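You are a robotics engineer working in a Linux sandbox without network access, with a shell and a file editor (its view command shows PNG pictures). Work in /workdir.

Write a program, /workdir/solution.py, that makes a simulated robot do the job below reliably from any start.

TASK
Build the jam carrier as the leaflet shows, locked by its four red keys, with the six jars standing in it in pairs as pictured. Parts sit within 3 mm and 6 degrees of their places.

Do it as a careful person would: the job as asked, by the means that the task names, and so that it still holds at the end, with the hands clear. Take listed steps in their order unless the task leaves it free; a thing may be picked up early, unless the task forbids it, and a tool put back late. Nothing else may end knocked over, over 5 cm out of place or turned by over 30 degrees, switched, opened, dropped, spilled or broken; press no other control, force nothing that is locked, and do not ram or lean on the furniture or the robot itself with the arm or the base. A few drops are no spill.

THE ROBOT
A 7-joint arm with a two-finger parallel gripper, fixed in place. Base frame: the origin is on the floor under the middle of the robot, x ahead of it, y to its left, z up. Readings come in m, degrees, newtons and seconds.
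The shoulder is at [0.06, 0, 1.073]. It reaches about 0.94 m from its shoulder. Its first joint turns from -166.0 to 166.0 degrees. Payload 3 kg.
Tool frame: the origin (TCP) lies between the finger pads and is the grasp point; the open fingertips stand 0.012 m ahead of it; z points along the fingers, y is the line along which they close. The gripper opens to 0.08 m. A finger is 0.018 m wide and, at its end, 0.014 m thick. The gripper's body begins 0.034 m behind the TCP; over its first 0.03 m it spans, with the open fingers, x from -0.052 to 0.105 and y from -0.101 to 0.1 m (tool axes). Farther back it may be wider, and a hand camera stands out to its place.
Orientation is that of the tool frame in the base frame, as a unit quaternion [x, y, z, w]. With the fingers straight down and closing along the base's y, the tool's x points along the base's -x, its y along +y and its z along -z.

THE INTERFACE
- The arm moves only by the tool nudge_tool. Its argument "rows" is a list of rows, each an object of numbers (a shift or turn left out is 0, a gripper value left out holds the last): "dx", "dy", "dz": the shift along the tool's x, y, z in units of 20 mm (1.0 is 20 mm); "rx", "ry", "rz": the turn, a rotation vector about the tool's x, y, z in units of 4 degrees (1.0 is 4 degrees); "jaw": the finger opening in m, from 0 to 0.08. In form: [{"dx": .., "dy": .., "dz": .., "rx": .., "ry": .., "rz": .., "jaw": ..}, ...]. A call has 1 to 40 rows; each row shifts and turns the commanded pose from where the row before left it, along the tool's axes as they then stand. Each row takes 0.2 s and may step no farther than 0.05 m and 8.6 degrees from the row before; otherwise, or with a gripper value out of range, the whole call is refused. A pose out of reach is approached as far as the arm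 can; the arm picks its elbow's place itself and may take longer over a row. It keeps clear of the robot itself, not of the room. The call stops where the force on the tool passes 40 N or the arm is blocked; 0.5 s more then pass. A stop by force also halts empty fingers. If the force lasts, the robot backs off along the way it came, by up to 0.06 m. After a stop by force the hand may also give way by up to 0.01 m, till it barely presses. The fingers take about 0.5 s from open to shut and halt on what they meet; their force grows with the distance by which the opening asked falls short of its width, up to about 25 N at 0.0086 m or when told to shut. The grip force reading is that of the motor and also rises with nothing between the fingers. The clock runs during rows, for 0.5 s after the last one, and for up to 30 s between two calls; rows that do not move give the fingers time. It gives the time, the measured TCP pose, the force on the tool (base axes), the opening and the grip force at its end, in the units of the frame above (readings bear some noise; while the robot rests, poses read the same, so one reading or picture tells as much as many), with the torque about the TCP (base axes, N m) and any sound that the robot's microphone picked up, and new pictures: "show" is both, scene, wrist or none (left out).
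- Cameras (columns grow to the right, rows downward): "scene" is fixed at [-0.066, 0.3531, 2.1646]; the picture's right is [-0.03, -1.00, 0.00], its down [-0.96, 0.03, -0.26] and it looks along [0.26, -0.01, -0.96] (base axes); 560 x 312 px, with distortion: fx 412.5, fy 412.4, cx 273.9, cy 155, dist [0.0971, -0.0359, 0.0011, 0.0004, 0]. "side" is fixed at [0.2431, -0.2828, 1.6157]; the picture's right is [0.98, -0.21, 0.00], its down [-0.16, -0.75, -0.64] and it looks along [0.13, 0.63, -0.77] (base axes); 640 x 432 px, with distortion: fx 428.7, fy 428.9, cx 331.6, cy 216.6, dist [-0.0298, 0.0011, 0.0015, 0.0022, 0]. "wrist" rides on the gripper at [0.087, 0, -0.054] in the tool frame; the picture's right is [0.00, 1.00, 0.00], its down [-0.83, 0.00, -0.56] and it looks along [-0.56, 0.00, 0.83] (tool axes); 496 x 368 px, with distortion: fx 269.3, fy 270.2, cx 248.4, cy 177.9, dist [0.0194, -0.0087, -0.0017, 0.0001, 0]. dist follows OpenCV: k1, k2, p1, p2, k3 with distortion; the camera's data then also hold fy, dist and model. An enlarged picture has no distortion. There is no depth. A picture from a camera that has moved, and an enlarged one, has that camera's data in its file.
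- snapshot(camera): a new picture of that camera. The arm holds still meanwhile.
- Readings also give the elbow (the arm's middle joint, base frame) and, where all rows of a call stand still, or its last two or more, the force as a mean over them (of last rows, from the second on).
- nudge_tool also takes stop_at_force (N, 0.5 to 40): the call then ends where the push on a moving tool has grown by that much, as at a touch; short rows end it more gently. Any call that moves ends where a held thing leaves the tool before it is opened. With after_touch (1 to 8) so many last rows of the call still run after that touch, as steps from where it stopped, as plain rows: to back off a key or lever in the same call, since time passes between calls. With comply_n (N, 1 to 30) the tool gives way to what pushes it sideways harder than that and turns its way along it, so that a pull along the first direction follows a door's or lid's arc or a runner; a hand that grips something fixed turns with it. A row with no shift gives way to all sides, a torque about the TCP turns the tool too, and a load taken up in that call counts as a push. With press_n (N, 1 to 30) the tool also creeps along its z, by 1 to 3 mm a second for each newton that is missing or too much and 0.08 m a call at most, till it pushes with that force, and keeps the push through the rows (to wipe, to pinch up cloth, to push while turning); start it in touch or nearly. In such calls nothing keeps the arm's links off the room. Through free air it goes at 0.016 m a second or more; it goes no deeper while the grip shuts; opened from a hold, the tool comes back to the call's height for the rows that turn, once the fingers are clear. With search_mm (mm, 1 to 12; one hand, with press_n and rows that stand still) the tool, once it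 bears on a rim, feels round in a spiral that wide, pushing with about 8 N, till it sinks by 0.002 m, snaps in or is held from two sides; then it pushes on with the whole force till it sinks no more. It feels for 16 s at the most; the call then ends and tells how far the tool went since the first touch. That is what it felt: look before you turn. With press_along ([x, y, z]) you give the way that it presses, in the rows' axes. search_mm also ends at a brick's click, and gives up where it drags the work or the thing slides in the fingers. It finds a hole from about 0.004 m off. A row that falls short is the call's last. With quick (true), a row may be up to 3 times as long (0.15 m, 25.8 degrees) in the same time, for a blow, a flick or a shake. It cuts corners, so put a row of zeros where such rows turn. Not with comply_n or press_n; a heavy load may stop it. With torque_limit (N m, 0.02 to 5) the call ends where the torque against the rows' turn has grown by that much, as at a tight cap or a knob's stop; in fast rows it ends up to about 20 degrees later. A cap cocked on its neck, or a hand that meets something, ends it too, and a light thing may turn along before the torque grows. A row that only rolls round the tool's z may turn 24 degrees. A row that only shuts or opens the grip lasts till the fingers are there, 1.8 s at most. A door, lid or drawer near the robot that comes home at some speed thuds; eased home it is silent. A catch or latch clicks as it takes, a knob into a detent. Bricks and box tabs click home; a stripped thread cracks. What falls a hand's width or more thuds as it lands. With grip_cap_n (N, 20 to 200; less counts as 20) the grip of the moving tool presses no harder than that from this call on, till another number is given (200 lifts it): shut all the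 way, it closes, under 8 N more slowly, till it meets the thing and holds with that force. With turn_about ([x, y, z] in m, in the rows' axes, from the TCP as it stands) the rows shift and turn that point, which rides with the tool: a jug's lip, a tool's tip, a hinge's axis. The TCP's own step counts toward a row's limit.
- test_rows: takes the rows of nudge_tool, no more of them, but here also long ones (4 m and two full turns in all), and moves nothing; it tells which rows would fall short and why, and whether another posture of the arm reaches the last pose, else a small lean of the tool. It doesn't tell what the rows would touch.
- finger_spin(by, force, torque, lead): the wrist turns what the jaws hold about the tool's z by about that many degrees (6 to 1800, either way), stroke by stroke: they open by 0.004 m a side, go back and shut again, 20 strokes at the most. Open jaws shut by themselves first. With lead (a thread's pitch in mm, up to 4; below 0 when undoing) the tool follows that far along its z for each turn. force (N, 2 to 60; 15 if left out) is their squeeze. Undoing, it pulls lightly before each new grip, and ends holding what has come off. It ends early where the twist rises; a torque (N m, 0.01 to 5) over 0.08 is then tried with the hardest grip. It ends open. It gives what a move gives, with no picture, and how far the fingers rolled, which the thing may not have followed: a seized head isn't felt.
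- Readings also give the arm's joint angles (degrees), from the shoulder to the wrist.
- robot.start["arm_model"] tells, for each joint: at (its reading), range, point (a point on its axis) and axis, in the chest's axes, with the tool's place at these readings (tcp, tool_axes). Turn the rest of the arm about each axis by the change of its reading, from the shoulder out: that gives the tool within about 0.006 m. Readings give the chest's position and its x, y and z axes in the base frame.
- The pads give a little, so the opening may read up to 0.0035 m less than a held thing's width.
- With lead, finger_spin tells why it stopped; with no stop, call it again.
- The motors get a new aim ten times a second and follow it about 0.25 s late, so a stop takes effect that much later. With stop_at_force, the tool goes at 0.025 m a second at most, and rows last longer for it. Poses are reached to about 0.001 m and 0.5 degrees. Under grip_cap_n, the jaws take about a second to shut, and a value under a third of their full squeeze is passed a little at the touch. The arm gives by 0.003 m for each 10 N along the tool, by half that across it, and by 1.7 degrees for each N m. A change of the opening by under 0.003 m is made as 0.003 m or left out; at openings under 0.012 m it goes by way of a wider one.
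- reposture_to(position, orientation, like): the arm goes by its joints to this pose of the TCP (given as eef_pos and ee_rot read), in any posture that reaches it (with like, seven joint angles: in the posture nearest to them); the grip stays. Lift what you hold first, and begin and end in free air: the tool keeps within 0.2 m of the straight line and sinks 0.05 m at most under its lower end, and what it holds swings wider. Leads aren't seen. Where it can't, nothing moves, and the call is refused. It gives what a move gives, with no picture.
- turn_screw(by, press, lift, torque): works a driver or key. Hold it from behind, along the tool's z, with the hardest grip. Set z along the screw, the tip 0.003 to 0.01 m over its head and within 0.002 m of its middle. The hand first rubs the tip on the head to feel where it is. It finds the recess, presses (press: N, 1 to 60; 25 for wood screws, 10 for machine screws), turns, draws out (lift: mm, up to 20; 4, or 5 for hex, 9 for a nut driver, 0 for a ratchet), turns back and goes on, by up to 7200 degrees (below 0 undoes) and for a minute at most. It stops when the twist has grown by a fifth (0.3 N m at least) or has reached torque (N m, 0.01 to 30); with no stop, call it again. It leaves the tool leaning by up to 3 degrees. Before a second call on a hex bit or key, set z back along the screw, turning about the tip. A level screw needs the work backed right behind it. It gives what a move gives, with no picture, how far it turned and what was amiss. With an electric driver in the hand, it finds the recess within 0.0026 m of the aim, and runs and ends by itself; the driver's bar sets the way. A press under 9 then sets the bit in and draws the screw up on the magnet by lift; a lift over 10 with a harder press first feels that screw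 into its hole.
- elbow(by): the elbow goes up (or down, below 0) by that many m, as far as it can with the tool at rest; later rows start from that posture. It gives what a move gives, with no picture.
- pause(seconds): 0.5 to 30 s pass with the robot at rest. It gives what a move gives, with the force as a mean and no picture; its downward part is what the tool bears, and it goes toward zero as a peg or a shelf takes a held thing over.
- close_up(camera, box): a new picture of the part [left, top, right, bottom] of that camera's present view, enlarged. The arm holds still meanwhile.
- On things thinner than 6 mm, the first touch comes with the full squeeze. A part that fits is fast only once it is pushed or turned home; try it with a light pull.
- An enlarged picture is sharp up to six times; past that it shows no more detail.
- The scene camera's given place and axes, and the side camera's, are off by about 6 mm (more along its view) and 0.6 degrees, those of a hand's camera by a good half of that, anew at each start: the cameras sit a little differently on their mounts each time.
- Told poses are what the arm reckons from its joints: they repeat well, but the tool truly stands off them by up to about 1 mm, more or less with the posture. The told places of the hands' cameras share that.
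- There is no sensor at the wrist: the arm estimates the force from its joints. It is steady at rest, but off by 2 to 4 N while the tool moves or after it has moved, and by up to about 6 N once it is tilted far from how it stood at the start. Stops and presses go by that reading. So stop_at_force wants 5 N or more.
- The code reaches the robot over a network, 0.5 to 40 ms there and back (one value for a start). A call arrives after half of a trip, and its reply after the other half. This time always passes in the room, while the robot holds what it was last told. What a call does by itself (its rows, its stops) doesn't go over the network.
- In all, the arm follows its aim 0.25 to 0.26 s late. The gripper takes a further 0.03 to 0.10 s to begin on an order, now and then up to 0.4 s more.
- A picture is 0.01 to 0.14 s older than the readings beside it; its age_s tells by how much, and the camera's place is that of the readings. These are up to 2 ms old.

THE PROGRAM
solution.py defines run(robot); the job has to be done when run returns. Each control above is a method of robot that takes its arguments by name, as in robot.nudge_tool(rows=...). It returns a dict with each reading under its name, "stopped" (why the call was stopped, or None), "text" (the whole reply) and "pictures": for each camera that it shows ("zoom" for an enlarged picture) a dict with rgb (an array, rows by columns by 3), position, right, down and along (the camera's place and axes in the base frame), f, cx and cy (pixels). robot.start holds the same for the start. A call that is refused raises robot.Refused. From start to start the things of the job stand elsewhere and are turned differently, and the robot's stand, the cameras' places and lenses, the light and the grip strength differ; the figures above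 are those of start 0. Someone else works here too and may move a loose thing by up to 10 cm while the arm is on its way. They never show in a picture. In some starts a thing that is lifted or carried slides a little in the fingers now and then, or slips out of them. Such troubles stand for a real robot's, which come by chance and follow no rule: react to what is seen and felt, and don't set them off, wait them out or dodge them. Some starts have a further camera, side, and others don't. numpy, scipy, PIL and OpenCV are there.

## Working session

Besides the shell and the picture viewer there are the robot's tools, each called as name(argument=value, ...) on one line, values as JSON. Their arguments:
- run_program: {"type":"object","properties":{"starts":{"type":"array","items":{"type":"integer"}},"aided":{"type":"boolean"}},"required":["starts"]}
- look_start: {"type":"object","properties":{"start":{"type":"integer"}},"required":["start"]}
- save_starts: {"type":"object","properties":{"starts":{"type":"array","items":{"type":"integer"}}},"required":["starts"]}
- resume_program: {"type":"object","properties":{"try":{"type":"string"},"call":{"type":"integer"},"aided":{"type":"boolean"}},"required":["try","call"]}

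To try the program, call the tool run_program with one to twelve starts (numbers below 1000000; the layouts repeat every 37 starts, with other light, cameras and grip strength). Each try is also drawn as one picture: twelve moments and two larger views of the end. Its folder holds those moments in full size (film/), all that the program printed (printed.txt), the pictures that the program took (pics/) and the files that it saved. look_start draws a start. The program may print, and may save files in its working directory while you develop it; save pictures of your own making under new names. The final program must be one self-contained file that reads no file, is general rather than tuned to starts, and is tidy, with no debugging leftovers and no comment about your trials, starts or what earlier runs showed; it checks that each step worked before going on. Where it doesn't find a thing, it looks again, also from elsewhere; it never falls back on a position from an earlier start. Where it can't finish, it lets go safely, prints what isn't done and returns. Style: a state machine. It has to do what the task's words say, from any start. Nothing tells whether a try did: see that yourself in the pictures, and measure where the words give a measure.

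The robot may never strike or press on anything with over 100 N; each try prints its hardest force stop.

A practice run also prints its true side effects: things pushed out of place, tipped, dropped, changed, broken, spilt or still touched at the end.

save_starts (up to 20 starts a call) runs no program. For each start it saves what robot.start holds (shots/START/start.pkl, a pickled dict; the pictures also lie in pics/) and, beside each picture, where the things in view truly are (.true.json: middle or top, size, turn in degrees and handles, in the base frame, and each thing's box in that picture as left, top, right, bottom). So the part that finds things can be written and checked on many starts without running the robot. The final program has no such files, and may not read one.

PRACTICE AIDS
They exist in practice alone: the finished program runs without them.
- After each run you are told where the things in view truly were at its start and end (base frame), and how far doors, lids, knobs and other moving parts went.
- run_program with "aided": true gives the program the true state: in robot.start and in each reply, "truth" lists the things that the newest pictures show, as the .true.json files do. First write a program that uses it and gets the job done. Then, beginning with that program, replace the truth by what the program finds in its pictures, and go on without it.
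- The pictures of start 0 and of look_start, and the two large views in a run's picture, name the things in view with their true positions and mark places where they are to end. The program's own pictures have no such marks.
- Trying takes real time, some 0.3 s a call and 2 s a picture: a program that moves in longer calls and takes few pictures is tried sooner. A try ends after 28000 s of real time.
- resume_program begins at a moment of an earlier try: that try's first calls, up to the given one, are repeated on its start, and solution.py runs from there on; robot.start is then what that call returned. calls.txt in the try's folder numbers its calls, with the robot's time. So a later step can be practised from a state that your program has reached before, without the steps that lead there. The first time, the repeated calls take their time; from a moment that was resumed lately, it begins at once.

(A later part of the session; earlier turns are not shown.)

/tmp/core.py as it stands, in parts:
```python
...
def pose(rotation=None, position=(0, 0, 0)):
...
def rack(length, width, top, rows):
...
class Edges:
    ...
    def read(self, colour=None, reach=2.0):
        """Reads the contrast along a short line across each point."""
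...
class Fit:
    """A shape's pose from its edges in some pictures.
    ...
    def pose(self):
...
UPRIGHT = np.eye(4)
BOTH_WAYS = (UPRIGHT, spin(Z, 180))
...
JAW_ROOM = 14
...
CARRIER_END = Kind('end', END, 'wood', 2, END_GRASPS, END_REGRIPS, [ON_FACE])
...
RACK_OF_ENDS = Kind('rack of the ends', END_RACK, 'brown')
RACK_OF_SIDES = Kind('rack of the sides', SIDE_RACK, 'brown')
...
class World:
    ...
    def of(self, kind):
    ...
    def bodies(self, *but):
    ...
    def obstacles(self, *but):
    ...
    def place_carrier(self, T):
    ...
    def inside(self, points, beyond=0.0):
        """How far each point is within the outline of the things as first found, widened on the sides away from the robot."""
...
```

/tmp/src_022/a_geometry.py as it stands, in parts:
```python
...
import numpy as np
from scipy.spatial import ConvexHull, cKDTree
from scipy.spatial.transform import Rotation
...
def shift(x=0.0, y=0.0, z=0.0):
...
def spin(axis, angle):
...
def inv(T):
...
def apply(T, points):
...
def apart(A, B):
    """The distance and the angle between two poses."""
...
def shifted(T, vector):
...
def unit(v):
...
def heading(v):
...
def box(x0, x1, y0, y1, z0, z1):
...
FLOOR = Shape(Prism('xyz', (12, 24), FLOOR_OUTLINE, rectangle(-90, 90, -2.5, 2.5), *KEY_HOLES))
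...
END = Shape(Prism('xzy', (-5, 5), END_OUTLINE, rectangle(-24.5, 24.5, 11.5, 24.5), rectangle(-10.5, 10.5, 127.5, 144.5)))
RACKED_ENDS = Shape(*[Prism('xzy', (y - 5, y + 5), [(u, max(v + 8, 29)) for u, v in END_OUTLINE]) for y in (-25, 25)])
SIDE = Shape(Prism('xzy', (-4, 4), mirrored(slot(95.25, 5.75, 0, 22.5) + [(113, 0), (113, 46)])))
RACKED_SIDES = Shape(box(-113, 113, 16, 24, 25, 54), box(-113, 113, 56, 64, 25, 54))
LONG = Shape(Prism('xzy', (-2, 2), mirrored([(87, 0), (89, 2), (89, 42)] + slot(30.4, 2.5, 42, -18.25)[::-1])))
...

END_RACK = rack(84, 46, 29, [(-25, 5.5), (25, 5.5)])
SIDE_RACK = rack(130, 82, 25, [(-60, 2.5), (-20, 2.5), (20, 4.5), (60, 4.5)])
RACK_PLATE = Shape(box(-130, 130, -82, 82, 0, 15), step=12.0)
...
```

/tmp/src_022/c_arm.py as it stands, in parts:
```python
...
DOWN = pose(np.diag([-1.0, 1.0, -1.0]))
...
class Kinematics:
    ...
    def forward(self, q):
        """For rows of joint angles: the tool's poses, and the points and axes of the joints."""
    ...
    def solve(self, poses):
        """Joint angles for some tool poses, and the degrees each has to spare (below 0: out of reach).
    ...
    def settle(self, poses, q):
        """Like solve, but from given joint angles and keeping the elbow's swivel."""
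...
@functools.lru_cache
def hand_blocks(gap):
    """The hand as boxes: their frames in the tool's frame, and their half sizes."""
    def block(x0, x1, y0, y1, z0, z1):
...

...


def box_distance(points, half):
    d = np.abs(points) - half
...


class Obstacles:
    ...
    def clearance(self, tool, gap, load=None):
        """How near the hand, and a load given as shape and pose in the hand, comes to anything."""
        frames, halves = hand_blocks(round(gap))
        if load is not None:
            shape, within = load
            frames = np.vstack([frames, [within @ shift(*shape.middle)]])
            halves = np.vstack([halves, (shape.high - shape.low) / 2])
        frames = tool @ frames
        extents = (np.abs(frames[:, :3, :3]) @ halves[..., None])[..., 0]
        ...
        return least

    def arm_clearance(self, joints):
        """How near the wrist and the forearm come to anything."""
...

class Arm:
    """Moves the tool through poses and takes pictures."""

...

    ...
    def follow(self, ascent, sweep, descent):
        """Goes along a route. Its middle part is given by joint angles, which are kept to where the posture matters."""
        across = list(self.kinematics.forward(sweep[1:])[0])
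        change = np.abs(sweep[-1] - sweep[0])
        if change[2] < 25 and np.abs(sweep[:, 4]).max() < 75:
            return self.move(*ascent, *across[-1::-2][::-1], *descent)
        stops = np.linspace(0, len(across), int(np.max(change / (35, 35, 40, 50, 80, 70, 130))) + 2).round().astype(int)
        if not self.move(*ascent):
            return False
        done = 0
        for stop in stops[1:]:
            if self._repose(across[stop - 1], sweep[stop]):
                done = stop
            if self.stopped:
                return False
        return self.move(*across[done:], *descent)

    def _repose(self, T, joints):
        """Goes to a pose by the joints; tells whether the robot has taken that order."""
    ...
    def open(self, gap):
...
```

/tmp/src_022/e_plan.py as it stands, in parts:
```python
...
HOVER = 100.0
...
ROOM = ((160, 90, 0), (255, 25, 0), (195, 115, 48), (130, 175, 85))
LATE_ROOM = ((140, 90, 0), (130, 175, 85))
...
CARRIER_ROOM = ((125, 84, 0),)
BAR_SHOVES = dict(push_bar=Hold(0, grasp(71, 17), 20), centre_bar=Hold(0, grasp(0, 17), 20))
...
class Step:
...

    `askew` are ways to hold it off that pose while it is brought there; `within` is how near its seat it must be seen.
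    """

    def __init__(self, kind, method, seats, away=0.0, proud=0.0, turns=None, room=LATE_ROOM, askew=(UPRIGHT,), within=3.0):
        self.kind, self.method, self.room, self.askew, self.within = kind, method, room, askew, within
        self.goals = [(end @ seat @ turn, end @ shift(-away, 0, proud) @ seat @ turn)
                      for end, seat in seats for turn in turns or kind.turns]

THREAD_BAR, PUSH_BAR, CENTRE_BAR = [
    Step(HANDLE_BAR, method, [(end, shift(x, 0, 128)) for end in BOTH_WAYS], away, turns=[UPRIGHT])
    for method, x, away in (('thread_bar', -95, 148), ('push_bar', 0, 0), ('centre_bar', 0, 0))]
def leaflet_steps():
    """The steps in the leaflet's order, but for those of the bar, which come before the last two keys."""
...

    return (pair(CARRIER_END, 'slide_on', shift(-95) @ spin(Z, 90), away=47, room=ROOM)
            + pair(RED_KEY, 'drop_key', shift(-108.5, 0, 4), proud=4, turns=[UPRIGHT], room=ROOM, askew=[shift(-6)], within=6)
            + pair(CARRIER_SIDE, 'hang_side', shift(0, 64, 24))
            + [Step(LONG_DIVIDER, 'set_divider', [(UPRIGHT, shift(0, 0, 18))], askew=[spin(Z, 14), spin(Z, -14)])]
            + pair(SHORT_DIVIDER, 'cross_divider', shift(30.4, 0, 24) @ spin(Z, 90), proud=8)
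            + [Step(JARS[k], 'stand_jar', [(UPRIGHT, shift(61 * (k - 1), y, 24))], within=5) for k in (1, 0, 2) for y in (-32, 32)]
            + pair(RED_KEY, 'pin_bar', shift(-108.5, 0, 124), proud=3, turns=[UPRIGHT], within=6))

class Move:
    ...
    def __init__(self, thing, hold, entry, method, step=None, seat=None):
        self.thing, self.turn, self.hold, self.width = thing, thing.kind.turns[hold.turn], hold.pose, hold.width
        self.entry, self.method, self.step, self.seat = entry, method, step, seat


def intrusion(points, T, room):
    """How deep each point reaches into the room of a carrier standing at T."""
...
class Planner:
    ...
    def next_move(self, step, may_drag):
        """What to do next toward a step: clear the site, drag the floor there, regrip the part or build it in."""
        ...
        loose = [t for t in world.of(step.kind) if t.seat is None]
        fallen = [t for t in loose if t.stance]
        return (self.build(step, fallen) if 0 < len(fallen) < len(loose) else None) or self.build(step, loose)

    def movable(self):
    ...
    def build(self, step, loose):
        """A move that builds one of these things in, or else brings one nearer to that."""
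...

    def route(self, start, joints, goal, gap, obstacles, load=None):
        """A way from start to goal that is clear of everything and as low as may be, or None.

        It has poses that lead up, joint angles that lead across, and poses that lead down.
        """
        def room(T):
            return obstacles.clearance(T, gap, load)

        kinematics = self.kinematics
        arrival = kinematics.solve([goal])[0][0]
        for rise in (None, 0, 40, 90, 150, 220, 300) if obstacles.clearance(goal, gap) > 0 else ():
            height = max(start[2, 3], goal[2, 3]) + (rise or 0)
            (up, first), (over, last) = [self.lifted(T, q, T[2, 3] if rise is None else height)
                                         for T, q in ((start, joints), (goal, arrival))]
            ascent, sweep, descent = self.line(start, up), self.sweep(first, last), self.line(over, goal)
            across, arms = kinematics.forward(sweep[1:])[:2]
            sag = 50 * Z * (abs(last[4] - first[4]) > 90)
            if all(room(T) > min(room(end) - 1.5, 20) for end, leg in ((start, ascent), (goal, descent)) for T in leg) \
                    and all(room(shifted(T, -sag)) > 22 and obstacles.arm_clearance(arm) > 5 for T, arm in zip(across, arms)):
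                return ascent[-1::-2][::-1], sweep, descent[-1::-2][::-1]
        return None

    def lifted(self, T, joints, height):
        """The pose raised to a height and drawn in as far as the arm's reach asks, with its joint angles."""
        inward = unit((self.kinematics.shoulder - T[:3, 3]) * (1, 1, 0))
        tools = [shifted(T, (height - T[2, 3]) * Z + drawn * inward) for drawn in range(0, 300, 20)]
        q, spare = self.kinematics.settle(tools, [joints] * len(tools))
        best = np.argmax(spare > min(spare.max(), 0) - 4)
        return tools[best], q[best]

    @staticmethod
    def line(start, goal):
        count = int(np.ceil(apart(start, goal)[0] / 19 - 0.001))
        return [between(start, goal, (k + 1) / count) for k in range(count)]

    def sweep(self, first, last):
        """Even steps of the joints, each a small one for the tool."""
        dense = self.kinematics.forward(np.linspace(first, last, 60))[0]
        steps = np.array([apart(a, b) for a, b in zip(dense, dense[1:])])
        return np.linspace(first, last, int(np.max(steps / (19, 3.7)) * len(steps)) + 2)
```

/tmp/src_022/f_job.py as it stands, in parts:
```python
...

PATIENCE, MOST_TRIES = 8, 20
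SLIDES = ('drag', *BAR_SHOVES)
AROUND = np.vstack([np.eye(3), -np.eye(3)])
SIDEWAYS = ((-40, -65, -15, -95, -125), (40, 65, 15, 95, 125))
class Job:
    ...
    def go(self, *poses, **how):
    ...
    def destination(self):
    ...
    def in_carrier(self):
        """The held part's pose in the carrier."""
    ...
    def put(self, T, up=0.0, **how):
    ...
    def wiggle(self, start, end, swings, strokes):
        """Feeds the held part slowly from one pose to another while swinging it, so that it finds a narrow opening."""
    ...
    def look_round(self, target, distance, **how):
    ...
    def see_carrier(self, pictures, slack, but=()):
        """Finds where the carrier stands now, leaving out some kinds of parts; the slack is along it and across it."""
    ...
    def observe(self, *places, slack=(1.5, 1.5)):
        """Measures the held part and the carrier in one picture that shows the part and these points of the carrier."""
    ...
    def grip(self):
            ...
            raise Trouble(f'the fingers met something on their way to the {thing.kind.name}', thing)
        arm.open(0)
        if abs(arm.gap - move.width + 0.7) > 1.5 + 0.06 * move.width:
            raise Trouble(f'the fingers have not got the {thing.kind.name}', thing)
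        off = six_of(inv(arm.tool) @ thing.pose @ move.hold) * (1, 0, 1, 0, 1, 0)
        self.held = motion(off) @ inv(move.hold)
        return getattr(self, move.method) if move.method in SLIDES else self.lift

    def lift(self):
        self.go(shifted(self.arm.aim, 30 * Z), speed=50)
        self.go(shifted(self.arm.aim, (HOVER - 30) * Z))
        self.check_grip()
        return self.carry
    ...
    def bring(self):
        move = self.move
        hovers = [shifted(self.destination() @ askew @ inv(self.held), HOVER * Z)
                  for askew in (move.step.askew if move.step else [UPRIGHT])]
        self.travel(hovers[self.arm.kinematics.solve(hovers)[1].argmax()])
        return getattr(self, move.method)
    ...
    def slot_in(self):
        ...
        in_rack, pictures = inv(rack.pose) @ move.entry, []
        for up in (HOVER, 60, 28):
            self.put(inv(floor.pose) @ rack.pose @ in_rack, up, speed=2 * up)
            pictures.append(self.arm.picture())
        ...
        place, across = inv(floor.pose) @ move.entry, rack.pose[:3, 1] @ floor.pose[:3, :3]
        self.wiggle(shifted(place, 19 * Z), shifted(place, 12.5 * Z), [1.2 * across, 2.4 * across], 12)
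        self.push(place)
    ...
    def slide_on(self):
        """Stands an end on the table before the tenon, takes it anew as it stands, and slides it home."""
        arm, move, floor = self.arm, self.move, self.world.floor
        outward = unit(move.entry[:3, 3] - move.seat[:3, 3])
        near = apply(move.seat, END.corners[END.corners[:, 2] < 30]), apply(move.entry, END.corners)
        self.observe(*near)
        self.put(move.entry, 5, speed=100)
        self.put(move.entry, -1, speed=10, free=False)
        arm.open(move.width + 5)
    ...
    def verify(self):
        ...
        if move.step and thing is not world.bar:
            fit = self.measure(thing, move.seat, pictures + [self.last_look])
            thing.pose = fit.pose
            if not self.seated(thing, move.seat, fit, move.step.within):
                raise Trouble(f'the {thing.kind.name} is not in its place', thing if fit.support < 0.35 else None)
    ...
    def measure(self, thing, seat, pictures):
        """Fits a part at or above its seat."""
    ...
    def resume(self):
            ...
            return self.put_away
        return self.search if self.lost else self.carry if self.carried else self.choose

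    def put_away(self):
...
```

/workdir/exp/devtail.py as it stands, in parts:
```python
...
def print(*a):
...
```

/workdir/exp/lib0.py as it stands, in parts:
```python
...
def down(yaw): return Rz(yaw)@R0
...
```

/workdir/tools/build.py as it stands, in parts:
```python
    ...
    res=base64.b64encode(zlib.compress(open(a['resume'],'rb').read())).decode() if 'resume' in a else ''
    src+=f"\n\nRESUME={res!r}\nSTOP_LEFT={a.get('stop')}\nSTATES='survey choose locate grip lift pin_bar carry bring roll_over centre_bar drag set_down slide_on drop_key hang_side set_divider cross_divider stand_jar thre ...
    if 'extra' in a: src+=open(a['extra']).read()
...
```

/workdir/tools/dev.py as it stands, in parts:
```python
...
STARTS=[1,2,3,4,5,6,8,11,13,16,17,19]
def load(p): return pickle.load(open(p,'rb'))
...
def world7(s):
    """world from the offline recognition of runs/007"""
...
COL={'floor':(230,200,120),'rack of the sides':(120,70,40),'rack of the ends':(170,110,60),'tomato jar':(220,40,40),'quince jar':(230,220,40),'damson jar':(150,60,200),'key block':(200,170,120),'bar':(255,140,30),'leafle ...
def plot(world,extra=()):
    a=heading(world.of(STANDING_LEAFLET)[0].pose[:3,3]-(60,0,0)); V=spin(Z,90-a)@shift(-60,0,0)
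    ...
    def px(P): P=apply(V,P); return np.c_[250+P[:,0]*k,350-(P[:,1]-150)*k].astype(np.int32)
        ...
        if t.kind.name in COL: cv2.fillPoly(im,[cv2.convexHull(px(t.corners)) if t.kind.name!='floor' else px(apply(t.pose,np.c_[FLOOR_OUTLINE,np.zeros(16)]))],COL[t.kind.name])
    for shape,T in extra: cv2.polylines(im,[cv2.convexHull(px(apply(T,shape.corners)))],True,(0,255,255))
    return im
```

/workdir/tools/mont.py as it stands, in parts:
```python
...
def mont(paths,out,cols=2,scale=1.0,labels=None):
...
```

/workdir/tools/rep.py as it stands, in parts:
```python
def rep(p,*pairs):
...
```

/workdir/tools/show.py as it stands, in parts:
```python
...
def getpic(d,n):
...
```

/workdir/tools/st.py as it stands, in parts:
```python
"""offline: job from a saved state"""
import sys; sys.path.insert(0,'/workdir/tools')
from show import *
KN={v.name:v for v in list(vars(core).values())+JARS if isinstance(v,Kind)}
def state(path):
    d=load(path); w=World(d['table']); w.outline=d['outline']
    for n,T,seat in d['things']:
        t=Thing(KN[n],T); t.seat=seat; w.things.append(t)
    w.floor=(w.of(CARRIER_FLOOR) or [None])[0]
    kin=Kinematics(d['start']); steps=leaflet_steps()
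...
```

```bash
cd /workdir && sed 's/ q \[.*//; s/ cpu.*//' runs/022_start7/log.txt | awk '/== recover long divider call 323/{p=1} p' | grep -v "fit see_held" | head -62 | cut -c1-150; OMP_NUM_THREADS=1 python tools/show.py runs/022_start7 109 111 112 123 124 125 127 129 x1 c4
```

```text
== recover long divider call 323 t 445.6
move back_off True err [-0.5 -0.1 0.] ang 0.24 F [0.8 -2. -0.9] gap 4.1
== carry long divider call 325 t 448.7
== bring long divider call 326 t 448.7
== slot_in long divider call 327 t 449.6
fit sight SIDE_RACK [114] six [-1.8 -1.6 0.1 0.6 -0.2 -0.1] sup 0.67 n 537
fit sight SIDE_RACK [114, 115] six [-0.9 0.3 -0.4 -0.8 -0.2 0.1] sup 0.71 n 1077
fit sight SIDE_RACK [114, 115, 116] six [0.3 -0. -0. -0.1 0.1 -0.] sup 0.72 n 1631
move go True err [0.2 -0.1 0.8] ang 0.10 F [0.3 -2.3 -0.2] gap 4.1
move go True err [-0.5 0.8 -0.2] ang 0.22 F [0.2 1.5 0.9] gap 4.1
move push True err [0.3 0.2 2.3] ang 0.43 F [0.3 2.6 4.8] gap 4.1
expect 3.3 of 5.0 [-0.3 0.3 2.6 0. 0.4 -0.2]
== release long divider call 337 t 463.8
== verify long divider call 341 t 467.6
fit sight LONG [118] six [0.7 0.8 0.3 0. -0. -0.2] sup 0.92 n 188
== choose left 11 call 341 t 467.6
== locate long divider call 341 t 467.6
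fit sight LONG [120] six [-1.9 -0.1 0.1 -0.1 0. 0.] sup 0.93 n 178
fit sight LONG [120, 121] six [-1.3 -0.1 -0.2 -0.1 0. 0.] sup 0.90 n 351
== grip long divider call 347 t 471.3
move grip True err [-0.3 0.2 -0.3] ang 0.18 F [-0.2 1.1 -0.4] gap 18.0
closed 4.1 F [-0.7 -1. -0.2]
== lift long divider call 349 t 474.0
== carry long divider call 351 t 476.2
== bring long divider call 352 t 476.2
== set_divider long divider call 353 t 480.2
fit see_carrier group [123] six [4.5 -0.9 0.7 -0.3 -0.1 0.8] sup 0.55 n 298
STOP nudge_tool stopped in row 6: the force on the tool passed its limit at 61 N (the readings are from after the stop); the commanded pose is now the
move go False err [-0.6 -5.6 35.7] ang 5.55 F [-0.1 -1. 2.5] gap 4.1 part-seat [-2.2 -3.7 54.9 -0.2 2.9 -4.7]
TROUBLE the hand did not get through: stopped in row 6: the force on the tool passed its limit at 61 N (the readings are from after the stop); the com
== recover long divider call 355 t 482.2
move back_off True err [1.5 1.1 -1.2] ang 0.74 F [0.6 0.6 -0.6] gap 4.1 part-seat [-0.4 -3.1 78.5 -0.8 2.4 -4.6]
== carry long divider call 357 t 485.1
== bring long divider call 358 t 485.1
SOUND ['heard: thud']
== set_divider long divider call 359 t 487.4
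TROUBLE the long divider is not to be seen in the fingers call 360 pic 125
== recover long divider call 360 t 487.4
move back_off True err [-0. -0.2 -1.2] ang 0.28 F [0.8 0.7 0.4] gap 4.1 part-seat [1.3 -1.1 124.6 -0.4 -0.3 -13.8]
== put_away long divider call 362 t 490.4
== bring long divider call 362 t 490.4
== slot_in long divider call 363 t 493.8
fit sight SIDE_RACK [126] six [-0.6 -1.1 0. -0. 0.2 -0.2] sup 0.68 n 553
fit sight SIDE_RACK [126, 127] six [-0.6 -0.1 -0.8 0.2 -0. -0.] sup 0.71 n 854
fit sight SIDE_RACK [126, 127, 128] six [-1. -0. 0.1 -0. -0.2 -0.2] sup 0.66 n 1109
move go True err [-1. -0.4 -0.1] ang 0.17 F [0.5 0.6 0.4] gap 4.1
STOP nudge_tool stopped in row 37: the force on the tool passed its limit at 49 N (the readings are from after the stop); the commanded pose is now th
move go False err [-1.7 -0.1 2.8] ang 1.37 F [-0.5 -0.5 0.1] gap 4.1
TROUBLE the hand did not get through: stopped in row 37: the force on the tool passed its limit at 49 N (the readings are from after the stop); the co
== recover long divider call 371 t 507.8
move back_off True err [0.9 -0.1 0.5] ang 0.53 F [1.5 -0.3 -0.8] gap 4.1
== carry long divider call 373 t 510.7
== put_away long divider call 374 t 510.7
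TROUBLE there is no place to put the long divider down call 374 pic 129
== recover long divider call 374 t 510.7
move back_off True err [0.4 -0.8 0.7] ang 0.00 F [-0.3 -1.5 -1.2] gap 4.1
== put_away long divider call 376 t 513.7
TROUBLE there is no place to put the long divider down call 376 pic 129
== recover long divider call 376 t 513.7
move back_off True err [0.5 -0.4 -0.4] ang 0.00 F [0.7 -0.6 0.1] gap 4.1
== put_away long divider call 378 t 516.0
TROUBLE there is no place to put the long divider down call 378 pic 129
```

View /workdir/pics/m.png

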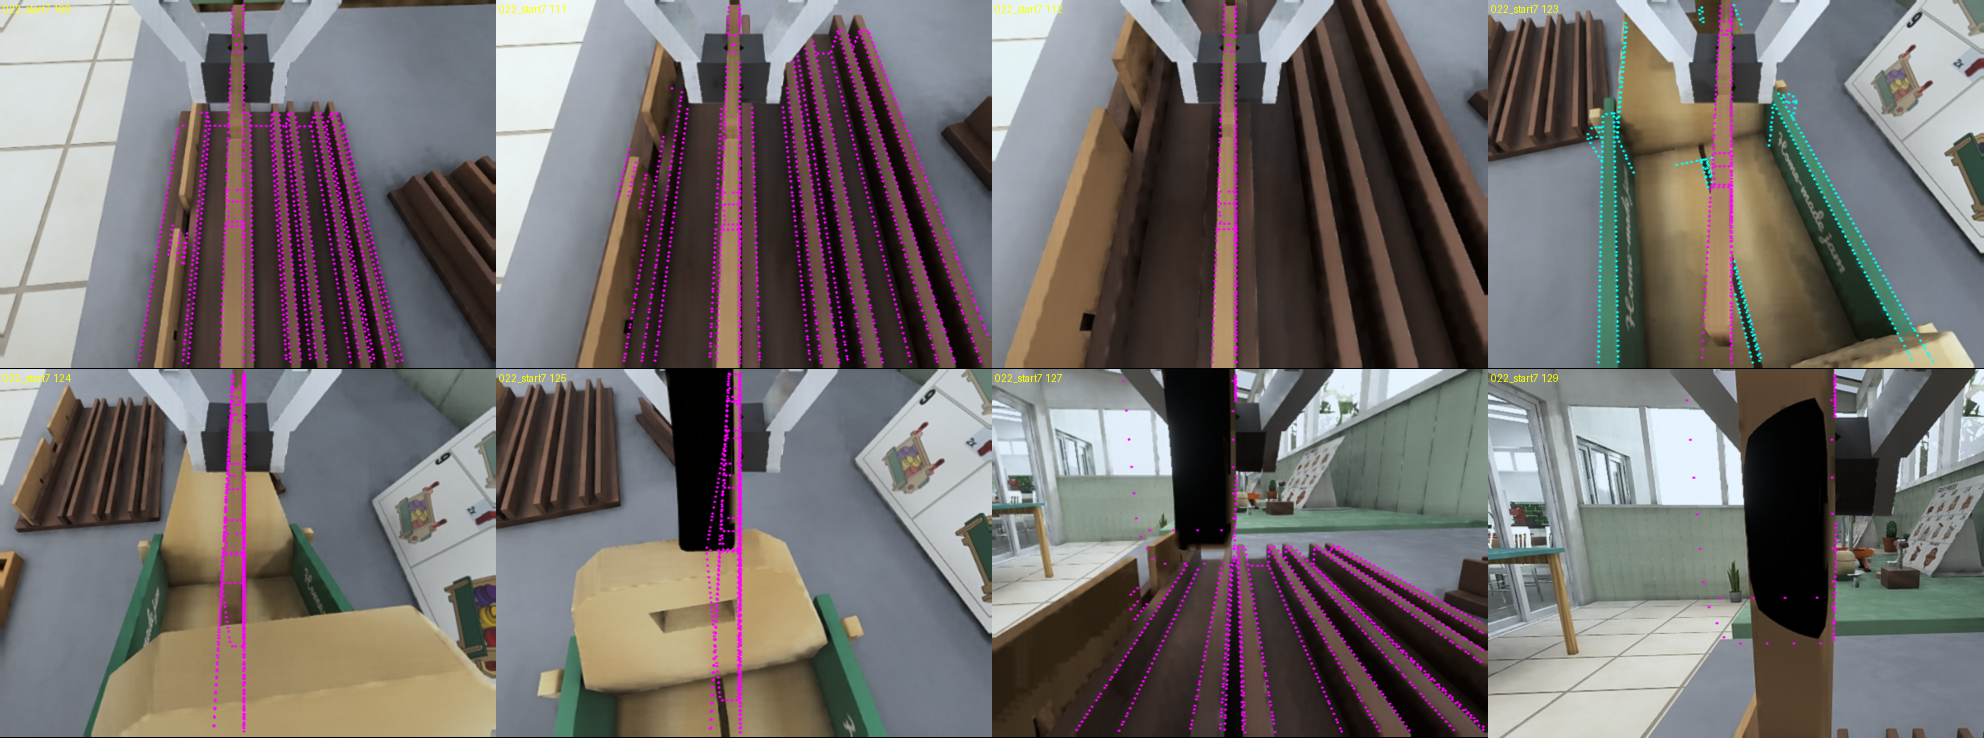

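```bash
cd /workdir && cat > /tmp/t5.py <<'E'
import sys; sys.path.insert(0,'/workdir/tools')
from st import *
d='runs/022_start7'
s,w,kin,P,steps=state(d+'/state_0267.pkl')
r=w.of(RACK_OF_SIDES)[0]; T=r.pose.copy(); T[2,3]=w.table
for top in (20,21,22,23,24,25):
  S=rack(130,82,top,[(-60,2.5),(-20,2.5),(20,4.5),(60,4.5)])
  f=Fit(S,T,[getpic(d,n) for n in (94,109,110,111,124,125,127)],(2,2,0.01,0.01,0.01,1),None,w.bodies(r),'brown'); print(top,f.six,'%.3f'%f.support)
r=w.of(RACK_OF_ENDS)[0]; T=r.pose.copy(); T[2,3]=w.table
for top in (24,26,27,28,29,30):
  S=rack(84,46,top,[(-25,5.5),(25,5.5)])
  f=Fit(S,T,[getpic(d,n) for n in (94,95,96,105,109,127)],(2,2,0.01,0.01,0.01,1),None,w.bodies(r),'brown'); print(top,f.six,'%.3f'%f.support,f.seen)
E
OMP_NUM_THREADS=1 python /tmp/t5.py; cat tools/rep.py
```

```text
20 [-1.14  0.71  0.   -0.01 -0.   -0.  ] 0.470
21 [-2.5   0.5   0.01 -0.01  0.    0.02] 0.483
22 [-0.85  0.26  0.02 -0.    0.01  0.01] 0.508
23 [-0.56  0.01  0.01 -0.01  0.   -0.01] 0.526
24 [-2.54 -0.28 -0.02 -0.01 -0.   -0.04] 0.511
25 [-1.88 -0.5  -0.01 -0.   -0.01 -0.11] 0.483
24 [ 2.88 -3.12  0.   -0.   -0.   -0.62] 0.542 653
26 [ 2.25 -1.23  0.   -0.   -0.   -0.26] 0.548 653
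27 [ 1.79 -0.3   0.   -0.   -0.   -0.18] 0.584 659
28 [ 1.48  0.43 -0.   -0.   -0.   -0.07] 0.676 663
29 [ 1.12  1.09 -0.   -0.   -0.    0.09] 0.661 666
30 [ 0.83  1.67 -0.   -0.    0.    0.26] 0.549 661
def rep(p,*pairs):
    s=open(p).read()
    for a,b in pairs:
        assert s.count(a)==1,(a,s.count(a)); s=s.replace(a,b)
    open(p,'w').write(s)
```

```bash
cd /workdir && cat > /tmp/e1.py <<'E'
import sys; sys.path.insert(0,'/workdir/tools')
from rep import rep
rep('src/a_geometry.py',
 ("END_RACK = rack(84, 46, 29,","END_RACK = rack(84, 46, 28,"),
 ("SIDE_RACK = rack(130, 82, 25,","SIDE_RACK = rack(130, 82, 22,"),
 ("max(v + 8, 29)","max(v + 8, 28)"),
 ("box(-113, 113, 16, 24, 25, 54), box(-113, 113, 56, 64, 25, 54)","box(-113, 113, 16, 24, 22, 54), box(-113, 113, 56, 64, 22, 54)"),
 ("from scipy.spatial import ConvexHull","from scipy.ndimage import gaussian_filter1d\nfrom scipy.spatial import ConvexHull"))
rep('src/c_arm.py',
 ('''def hand_blocks(gap):
    """The hand as boxes: their frames in the tool's frame, and their half sizes."""''','''def hand_blocks(gap):
    """The empty hand as boxes: their frames in the tool's frame, and their half sizes."""'''),
 ('''def box_distance(points, half):''','''def blocks_of(gap, load):
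    """The hand as boxes, with one more for a load that is given as its shape and its pose in the hand."""
    frames, halves = hand_blocks(round(gap))
    if load is None:
        return frames, halves
    shape, within = load
    return np.vstack([frames, [within @ shift(*shape.middle)]]), np.vstack([halves, (shape.high - shape.low) / 2])


def box_distance(points, half):'''),
 ('''        """How near the hand, and a load given as shape and pose in the hand, comes to anything."""
        frames, halves = hand_blocks(round(gap))
        if load is not None:
            shape, within = load
            frames = np.vstack([frames, [within @ shift(*shape.middle)]])
            halves = np.vstack([halves, (shape.high - shape.low) / 2])
''','''        """How near the hand and its load come to anything."""
        frames, halves = blocks_of(gap, load)
'''),
 ('''class Arm:
''','''class Relief:
    """A map of how high the things stand, widened by a safe margin, to tell how low the loaded hand can pass."""
    CELL, HALF, MARGIN = 10.0, 160, 25.0

    def __init__(self, obstacles, gap, load):
        heights = np.full((2 * self.HALF,) * 2, obstacles.table, np.float32)
        np.maximum.at(heights, self._cells(obstacles.points), obstacles.points[:, 2])
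        self.heights = cv2.dilate(heights, np.uint8(np.hypot(*np.mgrid[-3:4, -3:4]) < 3.7)) + self.MARGIN
        self.points = np.vstack([apply(frame, list(itertools.product(*[np.linspace(-h, h, int(h / 14) + 2) for h in half])))
                                 for frame, half in zip(*blocks_of(gap, load))])

    def _cells(self, points):
        return tuple(np.clip(points[..., k] / self.CELL + self.HALF, 0, 2 * self.HALF - 1).astype(int) for k in (0, 1))

    def lowest(self, tool, offsets=np.zeros(3)):
        """The least height for the tool in this pose, or for each of some level offsets from it."""
        points = apply(tool, self.points).astype(np.float32)
        return tool[2, 3] + (self.heights[self._cells(points + np.float32(offsets)[..., None, :])] - points[:, 2]).max(-1)


class Arm:
'''),
 ('''        across = list(self.kinematics.forward(sweep[1:])[0])
        change = np.abs(sweep[-1] - sweep[0])
        if change[2] < 25 and np.abs(sweep[:, 4]).max() < 75:
            return self.move(*ascent, *across[-1::-2][::-1], *descent)
        stops = np.linspace(0, len(across), int(np.max(change / (35, 35, 40, 50, 80, 70, 130))) + 2).round().astype(int)
        if not self.move(*ascent):
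            return False
        done = 0
        for stop in stops[1:]:
            if self._repose(across[stop - 1], sweep[stop]):
                done = stop
            if self.stopped:
                return False
        return self.move(*across[done:], *descent)
''','''        across, done = self.kinematics.forward(sweep)[0], 0
        if not self.move(*ascent):
            return False
        if abs(sweep[-1, 2] - sweep[0, 2]) > 25 or np.abs(sweep[:, 4]).max() > 75:
            for stop in range(1, len(sweep)):
                onward = sweep[done:stop + 2]
                straight = self.kinematics.forward(np.linspace(onward[0], onward[-1], len(onward)))[0]
                if stop + 1 == len(sweep) or np.abs(straight - across[done:stop + 2])[:, :3, 3].max() > 7 \\
                        or (np.abs(onward[-1] - onward[0]) > (35, 35, 40, 50, 80, 70, 130)).any():
                    done = stop if self._repose(across[stop], sweep[stop]) else done
                    if self.stopped:
                        return False
        return self.move(*across[:done:-2][::-1]) and self.move(*descent, speed=130)
'''))
s=open('src/e_plan.py').read()
a=s.index("    def route(self"); b=s.index("    def lifted(self")
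s=s[:a]+'''    def route(self, start, joints, goal, gap, obstacles, load=None):
        """A way from start to goal that is clear of everything and as low as may be, or None.

        It has poses that lead up, joint angles that lead across, and poses that lead down.
        """
        def room(T):
            return obstacles.clearance(T, gap, load)

        kinematics, ends = self.kinematics, (start, goal)
        postures, heights = (joints, kinematics.solve([goal])[0][0]), np.array([start[2, 3], goal[2, 3]])
        options = [(heights, None)] + [(np.full(2, heights.max() + rise), None) for rise in (0, 40, 90, 150, 220, 300)]
        if load:
            relief = Relief(obstacles, gap, load)
            options.insert(0, (np.maximum(heights, [relief.lowest(T) for T in ends]), relief))
        for levels, relief in options if obstacles.clearance(goal, gap) > 0 else ():
            (up, first), (over, last) = map(self.lifted, ends, postures, levels)
            ascent, sweep, descent = self.line(start, up), self.sweep([first, last]), self.line(over, goal)
            sag = 50 * (abs(last[4] - first[4]) > 90)
            if relief and not sag:
                sweep = self.bent(sweep, relief, load)
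            across, arms = kinematics.forward(sweep[1:])[:2]
            if all(room(T) > min(room(end) - 1.5, 18) for end, leg in zip(ends, (ascent, descent)) for T in leg) \\
                    and all(room(shifted(T, -sag * Z)) > 18 and obstacles.arm_clearance(arm) > 5 for T, arm in zip(across, arms)):
                return ascent[-1::-2][::-1], sweep, descent
        return None

    def bent(self, sweep, relief, load):
        """A sweep bent so that the load goes low and round what is tall, for it to come to no harm if it slips."""
        kinematics, (shape, within) = self.kinematics, load
        sweep = np.linspace(sweep[0], sweep[-1], max(len(sweep), 16))
        tools = kinematics.forward(sweep)[0]
        offsets = np.array(list(itertools.product(*[range(-200, 201, 25)] * 2, [0])), float)
        home, moves = len(offsets) // 2, offsets - offsets[:, None]
        allowed = np.abs(moves).max(2) < 51
        costs, choices = np.where(np.arange(len(offsets)) == home, 0, np.inf), []
        for before, T in zip(tools, tools[1:]):
            corners, places = apply(T @ within, shape.corners), T[:3, 3] + offsets
            fall = relief.lowest(T, offsets) - T[2, 3] + corners[:, 2].min() - self.world.table
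            risk = 1 + fall / 25 + np.clip(60 - self.world.inside(corners.mean(0) + offsets), 0, None) / 40
            reach = np.linalg.norm((places - 200 * T[:3, 2] - kinematics.shoulder)[:, :2], axis=1)
            safe = (self.world.inside(places) > 0) & (reach > 350) & (reach < 740)
            risk[~safe & offsets.any(1)] = np.inf
            length = np.linalg.norm(moves + (T - before)[:3, 3], axis=2) + np.linalg.norm(moves, axis=2) / 4 + 3
            totals = np.where(allowed, costs[:, None] + length * risk, np.inf)
            costs = totals.min(0)
            choices.append(totals.argmin(0))
        path = [home]
        for choice in choices[::-1]:
            path.append(choice[path[-1]])
        bends = gaussian_filter1d(offsets[path[::-1]], 0.8, axis=0)
        bends[[0, -1]] = 0
        tools[:, :3, 3] += bends
        least = np.array([tools[0, 2, 3], *map(relief.lowest, tools[1:-1]), tools[-1, 2, 3]])
        way = np.cumsum([0] + [np.hypot(*(b - a)[:2, 3]) + 2 * apart(a, b)[1] for a, b in zip(tools, tools[1:])])
        tools[1:-1, 2, 3] = (least - 1.2 * np.abs(way - way[:, None])).max(1)[1:-1]
        q, spare = kinematics.settle(tools, sweep)
        return self.sweep(q) if spare.min() > min(spare[0], spare[-1], 4) - 2 and np.abs(q - sweep)[:, 4].max() < 30 else sweep

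'''+s[b:]
a=s.index("    def sweep(self")
s=s[:a]+'''    def sweep(self, postures):
        """Even steps of the joints through some postures, each step a small one for the tool."""
        def at(shares):
            return np.stack([np.interp(shares, np.linspace(0, 1, len(postures)), angles) for angles in np.transpose(postures)], 1)

        shares = np.linspace(0, 1, 120)
        dense = self.kinematics.forward(at(shares))[0]
        way = np.cumsum([0] + [np.max(np.divide(apart(a, b), (19, 3.7))) + 1e-6 for a, b in zip(dense, dense[1:])])
        return at(np.interp(np.linspace(0, way[-1], int(way[-1]) + 2), way, shares))
'''
open('src/e_plan.py','w').write(s)
rep('src/e_plan.py',
 ('''    `askew` are ways to hold it off that pose while it is brought there; `within` is how near its seat it must be seen.
''','''    It is brought to `hover` above that pose, held off it in one of the ways `askew`; `within` is how near its seat it must be seen.
'''),
 ('''    def __init__(self, kind, method, seats, away=0.0, proud=0.0, turns=None, room=LATE_ROOM, askew=(UPRIGHT,), within=3.0):
        self.kind, self.method, self.room, self.askew, self.within = kind, method, room, askew, within
''','''    def __init__(self, kind, method, seats, away=0.0, proud=0.0, turns=None, room=LATE_ROOM, hover=HOVER, askew=(UPRIGHT,),
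                 within=3.0):
        self.kind, self.method, self.room, self.within = kind, method, room, within
        self.hovers = [shift(0, 0, hover) @ T for T in askew]
'''),
 ("for end in BOTH_WAYS], away, turns=[UPRIGHT])","for end in BOTH_WAYS], away, turns=[UPRIGHT], hover=30)"),
 ("away=47, room=ROOM)","away=47, room=ROOM, hover=45)"),
 ("turns=[UPRIGHT], room=ROOM, askew=[shift(-6)], within=6)","turns=[UPRIGHT], room=ROOM, hover=60,\n                   askew=[shift(-8)], within=6)"),
 ("askew=[spin(Z, 14), spin(Z, -14)]","askew=[spin(Z, 24), spin(Z, -24)]"),
 ("proud=3, turns=[UPRIGHT], within=6)","proud=3, turns=[UPRIGHT], hover=52, askew=[shift(-5)], within=6)"),
 ('''        self.entry, self.method, self.step, self.seat = entry, method, step, seat
''','''        self.entry, self.method, self.step, self.seat = entry, method, step, seat
'''),
 ('''        fallen = [t for t in loose if t.stance]
        return (self.build(step, fallen) if 0 < len(fallen) < len(loose) else None) or self.build(step, loose)
''','''        strays = [t for t in loose if t.stance or intrusion(t.middle, world.floor.pose, CARRIER_ROOM) > -10]
        return (self.build(step, strays) if 0 < len(strays) < len(loose) else None) or self.build(step, loose)
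'''))
rep('src/f_job.py',
 ('''        return getattr(self, move.method) if move.method in SLIDES else self.lift

    def lift(self):
        self.go(shifted(self.arm.aim, 30 * Z), speed=50)
        self.go(shifted(self.arm.aim, (HOVER - 30) * Z))
''','''        if move.method == 'slide_on':
            seat, entry = min(move.step.goals, key=lambda goal: apart(goal[0], self.in_carrier())[1])
            if np.less(apart(seat, self.in_carrier()), (38, 15)).all():
                move.seat, move.entry = seat, entry
                return self.slide_home
        return getattr(self, move.method) if move.method in SLIDES else self.lift

    def lift(self):
        self.go(shifted(self.arm.aim, LIFT * Z), speed=50)
'''),
 ("PATIENCE, MOST_TRIES = 8, 20\n","PATIENCE, MOST_TRIES = 8, 20\nLIFT = 35.0\n"),
 ('''        hovers = [shifted(self.destination() @ askew @ inv(self.held), HOVER * Z)
                  for askew in (move.step.askew if move.step else [UPRIGHT])]
''','''        hovers = [self.destination() @ T @ inv(self.held) for T in move.step.hovers] if move.step \\
            else [shifted(move.entry @ inv(self.held), 45 * Z)]
'''),
 ('''        """Stands an end on the table before the tenon, takes it anew as it stands, and slides it home."""
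        arm, move, floor = self.arm, self.move, self.world.floor
        outward = unit(move.entry[:3, 3] - move.seat[:3, 3])
        near = apply(move.seat, END.corners[END.corners[:, 2] < 30]), apply(move.entry, END.corners)
        self.observe(*near)
        self.put(move.entry, 5, speed=100)
''','''        """Stands an end on the table before the tenon and takes it anew as it stands."""
        arm, move = self.arm, self.move
        self.observe(apply(move.seat, END.corners), apply(move.entry, END.corners))
        self.put(move.entry, 5, speed=60)
'''),
 ('''        arm.open(0)
        standing = self.in_carrier()
''','''        arm.open(0)
        return self.slide_home

    def slide_home(self):
        """Slides an end over the table onto the tenon."""
        arm, move, floor = self.arm, self.move, self.world.floor
        outward = unit(move.entry[:3, 3] - move.seat[:3, 3])
        near = apply(move.seat, END.corners[END.corners[:, 2] < 30]), apply(move.entry, END.corners)
        standing = self.in_carrier()
'''),
 ('''            fit = self.measure(thing, move.seat, pictures + [self.last_look])
            thing.pose = fit.pose
''','''            fit = self.measure(thing, move.seat, pictures + [self.last_look] * (thing.kind is not CARRIER_END or not pictures))
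            thing.pose = fit.pose
'''),
 ('''        return self.search if self.lost else self.carry if self.carried else self.choose
''','''        if self.lost:
            return self.search
        self.see_carrier(self.look_round(self.world.floor.middle, 340), (8, 5))
        return self.carry if self.carried else self.choose
'''),
 ("        for up in (HOVER, 60, 28):\n            self.put(inv(floor.pose) @ rack.pose @ in_rack, up, speed=2 * up)","        for up in (45, 25):\n            self.put(inv(floor.pose) @ rack.pose @ in_rack, up, speed=2 * up)"),
 ("self.wiggle(shifted(place, 19 * Z), shifted(place, 12.5 * Z)","self.wiggle(shifted(place, 16 * Z), shifted(place, 9.5 * Z)"))
rep('tools/build.py',("slide_on drop_key","slide_on slide_home drop_key"))
E
python /tmp/e1.py && cat > tools/plantest.py <<'E'
import sys; sys.path.insert(0,'/workdir/tools')
from st import *
ims=[]; verbose=len(sys.argv)>2
def world_of(s):
    if s in STARTS: return world7(s),Kinematics(load(f'/workdir/shots/{s}/start.pkl'))
    d,w,k,P,st=state(sorted(glob.glob(f'runs/*_start{s}/state_00*.pkl'))[-1].rsplit('/',1)[0]+'/'+sorted(os.path.basename(f) for f in glob.glob(sorted(glob.glob(f'runs/*_start{s}/state_00*.pkl'))[-1].rsplit('/',1)[0]+'/state_0*'))[0]); return w,k
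for s in eval(sys.argv[1]):
    world,K=world_of(s); P=Planner(world,K); steps=leaflet_steps(); steps[-2:-2]=[THREAD_BAR,PUSH_BAR,CENTRE_BAR]; drag=True; line=f'{s}: '; t0=time.time()
    tool=shift(*world.floor.pose[:3,3]*(0.8,0.8,0)+1100*Z)@spin(Z,heading(world.floor.pose[:3,3]))@DOWN; extra=[]; paths=[]
    for n in range(40):
        if not steps: break
        t=time.time(); m=P.next_move(steps[0],drag)
        if m is not None and m.method in BAR_SHOVES: m.thing.seat=m.seat; m.thing.pose=world.floor.pose@m.seat; steps.pop(0); continue
        if m is None: line+=f' FAIL({steps[0].kind.name})'; break
        th=m.thing; pick=th.pose@m.turn@m.hold; entry=m.entry if m.step is None else world.floor.pose@m.entry; place=entry@m.hold
        H=[entry@a@m.hold for a in m.step.hovers] if m.step else [shifted(place,45*Z)]; hover=H[K.solve(H)[1].argmax()]
        r1=P.route(tool,K.solve([tool])[0][0],shifted(pick,HOVER*Z),m.width+JAW_ROOM,world.obstacles())
        t1=time.time(); a=shifted(pick,LIFT*Z)
        r2=[1] if m.method in('drag','push_bar') else P.route(a,K.solve([a])[0][0],hover,m.width,world.obstacles(th),(th.shape,inv(m.hold)))
        h=m.hold; lean=np.degrees(np.arccos(np.clip(-h[2,2],-1,1)))
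        if m.step is None: line+=f' [{m.method} {th.kind.name} {lean:.0f}]'
        elif lean>1 and m.method not in('drop_key','cross_divider') or verbose: line+=f' {th.kind.name}@{lean:.0f}'
        else: line+=' '+th.kind.name[0]
        if r1 is None: line+='!R1'
        if r2 is None: line+='!R2(%.1f)'%world.obstacles(th).clearance(hover,m.width)
        elif len(r2)==3:
            C=np.array([apply(T@inv(h),th.shape.corners) for T in K.forward(r2[1])[0]]); z=C[:,:,2].min(1)-world.table; paths.append((C.mean(1),z))
            line+='%.0f/%.0f'%(z.mean(),z.max())+'F'*int(abs(r2[1][-1,4]-r2[1][0,4])>90)+('(%.1fs)'%(time.time()-t1) if verbose else '')
        if m.method=='drag': world.place_carrier(m.entry); drag=False
        elif m.step is None: th.pose=m.entry; extra.append((th.shape,th.pose))
        else: th.seat=m.seat; th.pose=world.floor.pose@m.seat; steps.pop(0); drag=False
        tool=shifted(th.pose@m.hold,HOVER*Z)
    print(line,'t %.0f'%(time.time()-t0),flush=True)
    w=world_of(s)[0]; ims.append(plot(w,extra+[(FLOOR,world.floor.pose)],paths))
mont(ims,'/workdir/pics/m.png',4,labels=[str(s) for s in eval(sys.argv[1])])
E
python - <<'E'
import sys; sys.path.insert(0,'/workdir/tools')
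from rep import rep
rep('/workdir/tools/dev.py',("def plot(world,extra=()):","def plot(world,extra=(),paths=()):"),("True,(0,255,255))\n    return im","True,(0,255,255))\n    for P,z in paths:\n        for a,b,h in zip(px(P),px(P)[1:],z): cv2.line(im,tuple(map(int,a)),tuple(map(int,b)),(0,255,0) if h<60 else (255,255,255) if h<130 else (255,0,255))\n    return im"))
E
OMP_NUM_THREADS=1 python tools/plantest.py "[1,3,7,11]"
```

```text
1:  [set_down damson jar 0]58/99 [set_down quince jar 0]29/49 [drag floor 0] e70/192 e53/53 k128/184 k129/185 s113/180 s82/180 l132/184 s225/243 s207/228 q93/124 quince jar@899/184 damson jar@872/184 [set_down damson jar 45]118/135 damson jar@859/184 tomato jar@860/184 tomato jar@885/185 bar@18103/184 k180/181 k72/184 t 38
3:  [set_down quince jar 0]47/80 [drag floor 0] e51/60 e48/54 k112/184 k75/184 s86/182 s122/184 l116/184 s111/184 s189/226F q98/149 quince jar@883/124 damson jar@8138/184 damson jar@8130/184 tomato jar@8129/184 tomato jar@2251/184 bar@1847/184 k67/184 k92/184 t 27
7:  [set_down damson jar 0]94/99 [drag floor 0] e76/192 e53/53 k200/218 k291/299F s111/180 s127/184 l109/184 s107/182 s102/168 q101/132 quince jar@8102/146 damson jar@8100/184 damson jar@887/184 tomato jar@870/184 tomato jar@867/184 bar@18109/184 k70/184 key@38281/287F t 30
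11:  [drag floor 0] e71/182 end@1053/54 [set_down damson jar 0]60/99 k76/184 k278/288F s115/180 s92/180 l114/184 s116/183 s104/183 q91/184 quince jar@8128/181 damson jar@8107/184 damson jar@877/184 tomato jar@881/184 tomato jar@876/184 bar@1884/184 key@3899/184 k86/185 t 33
```

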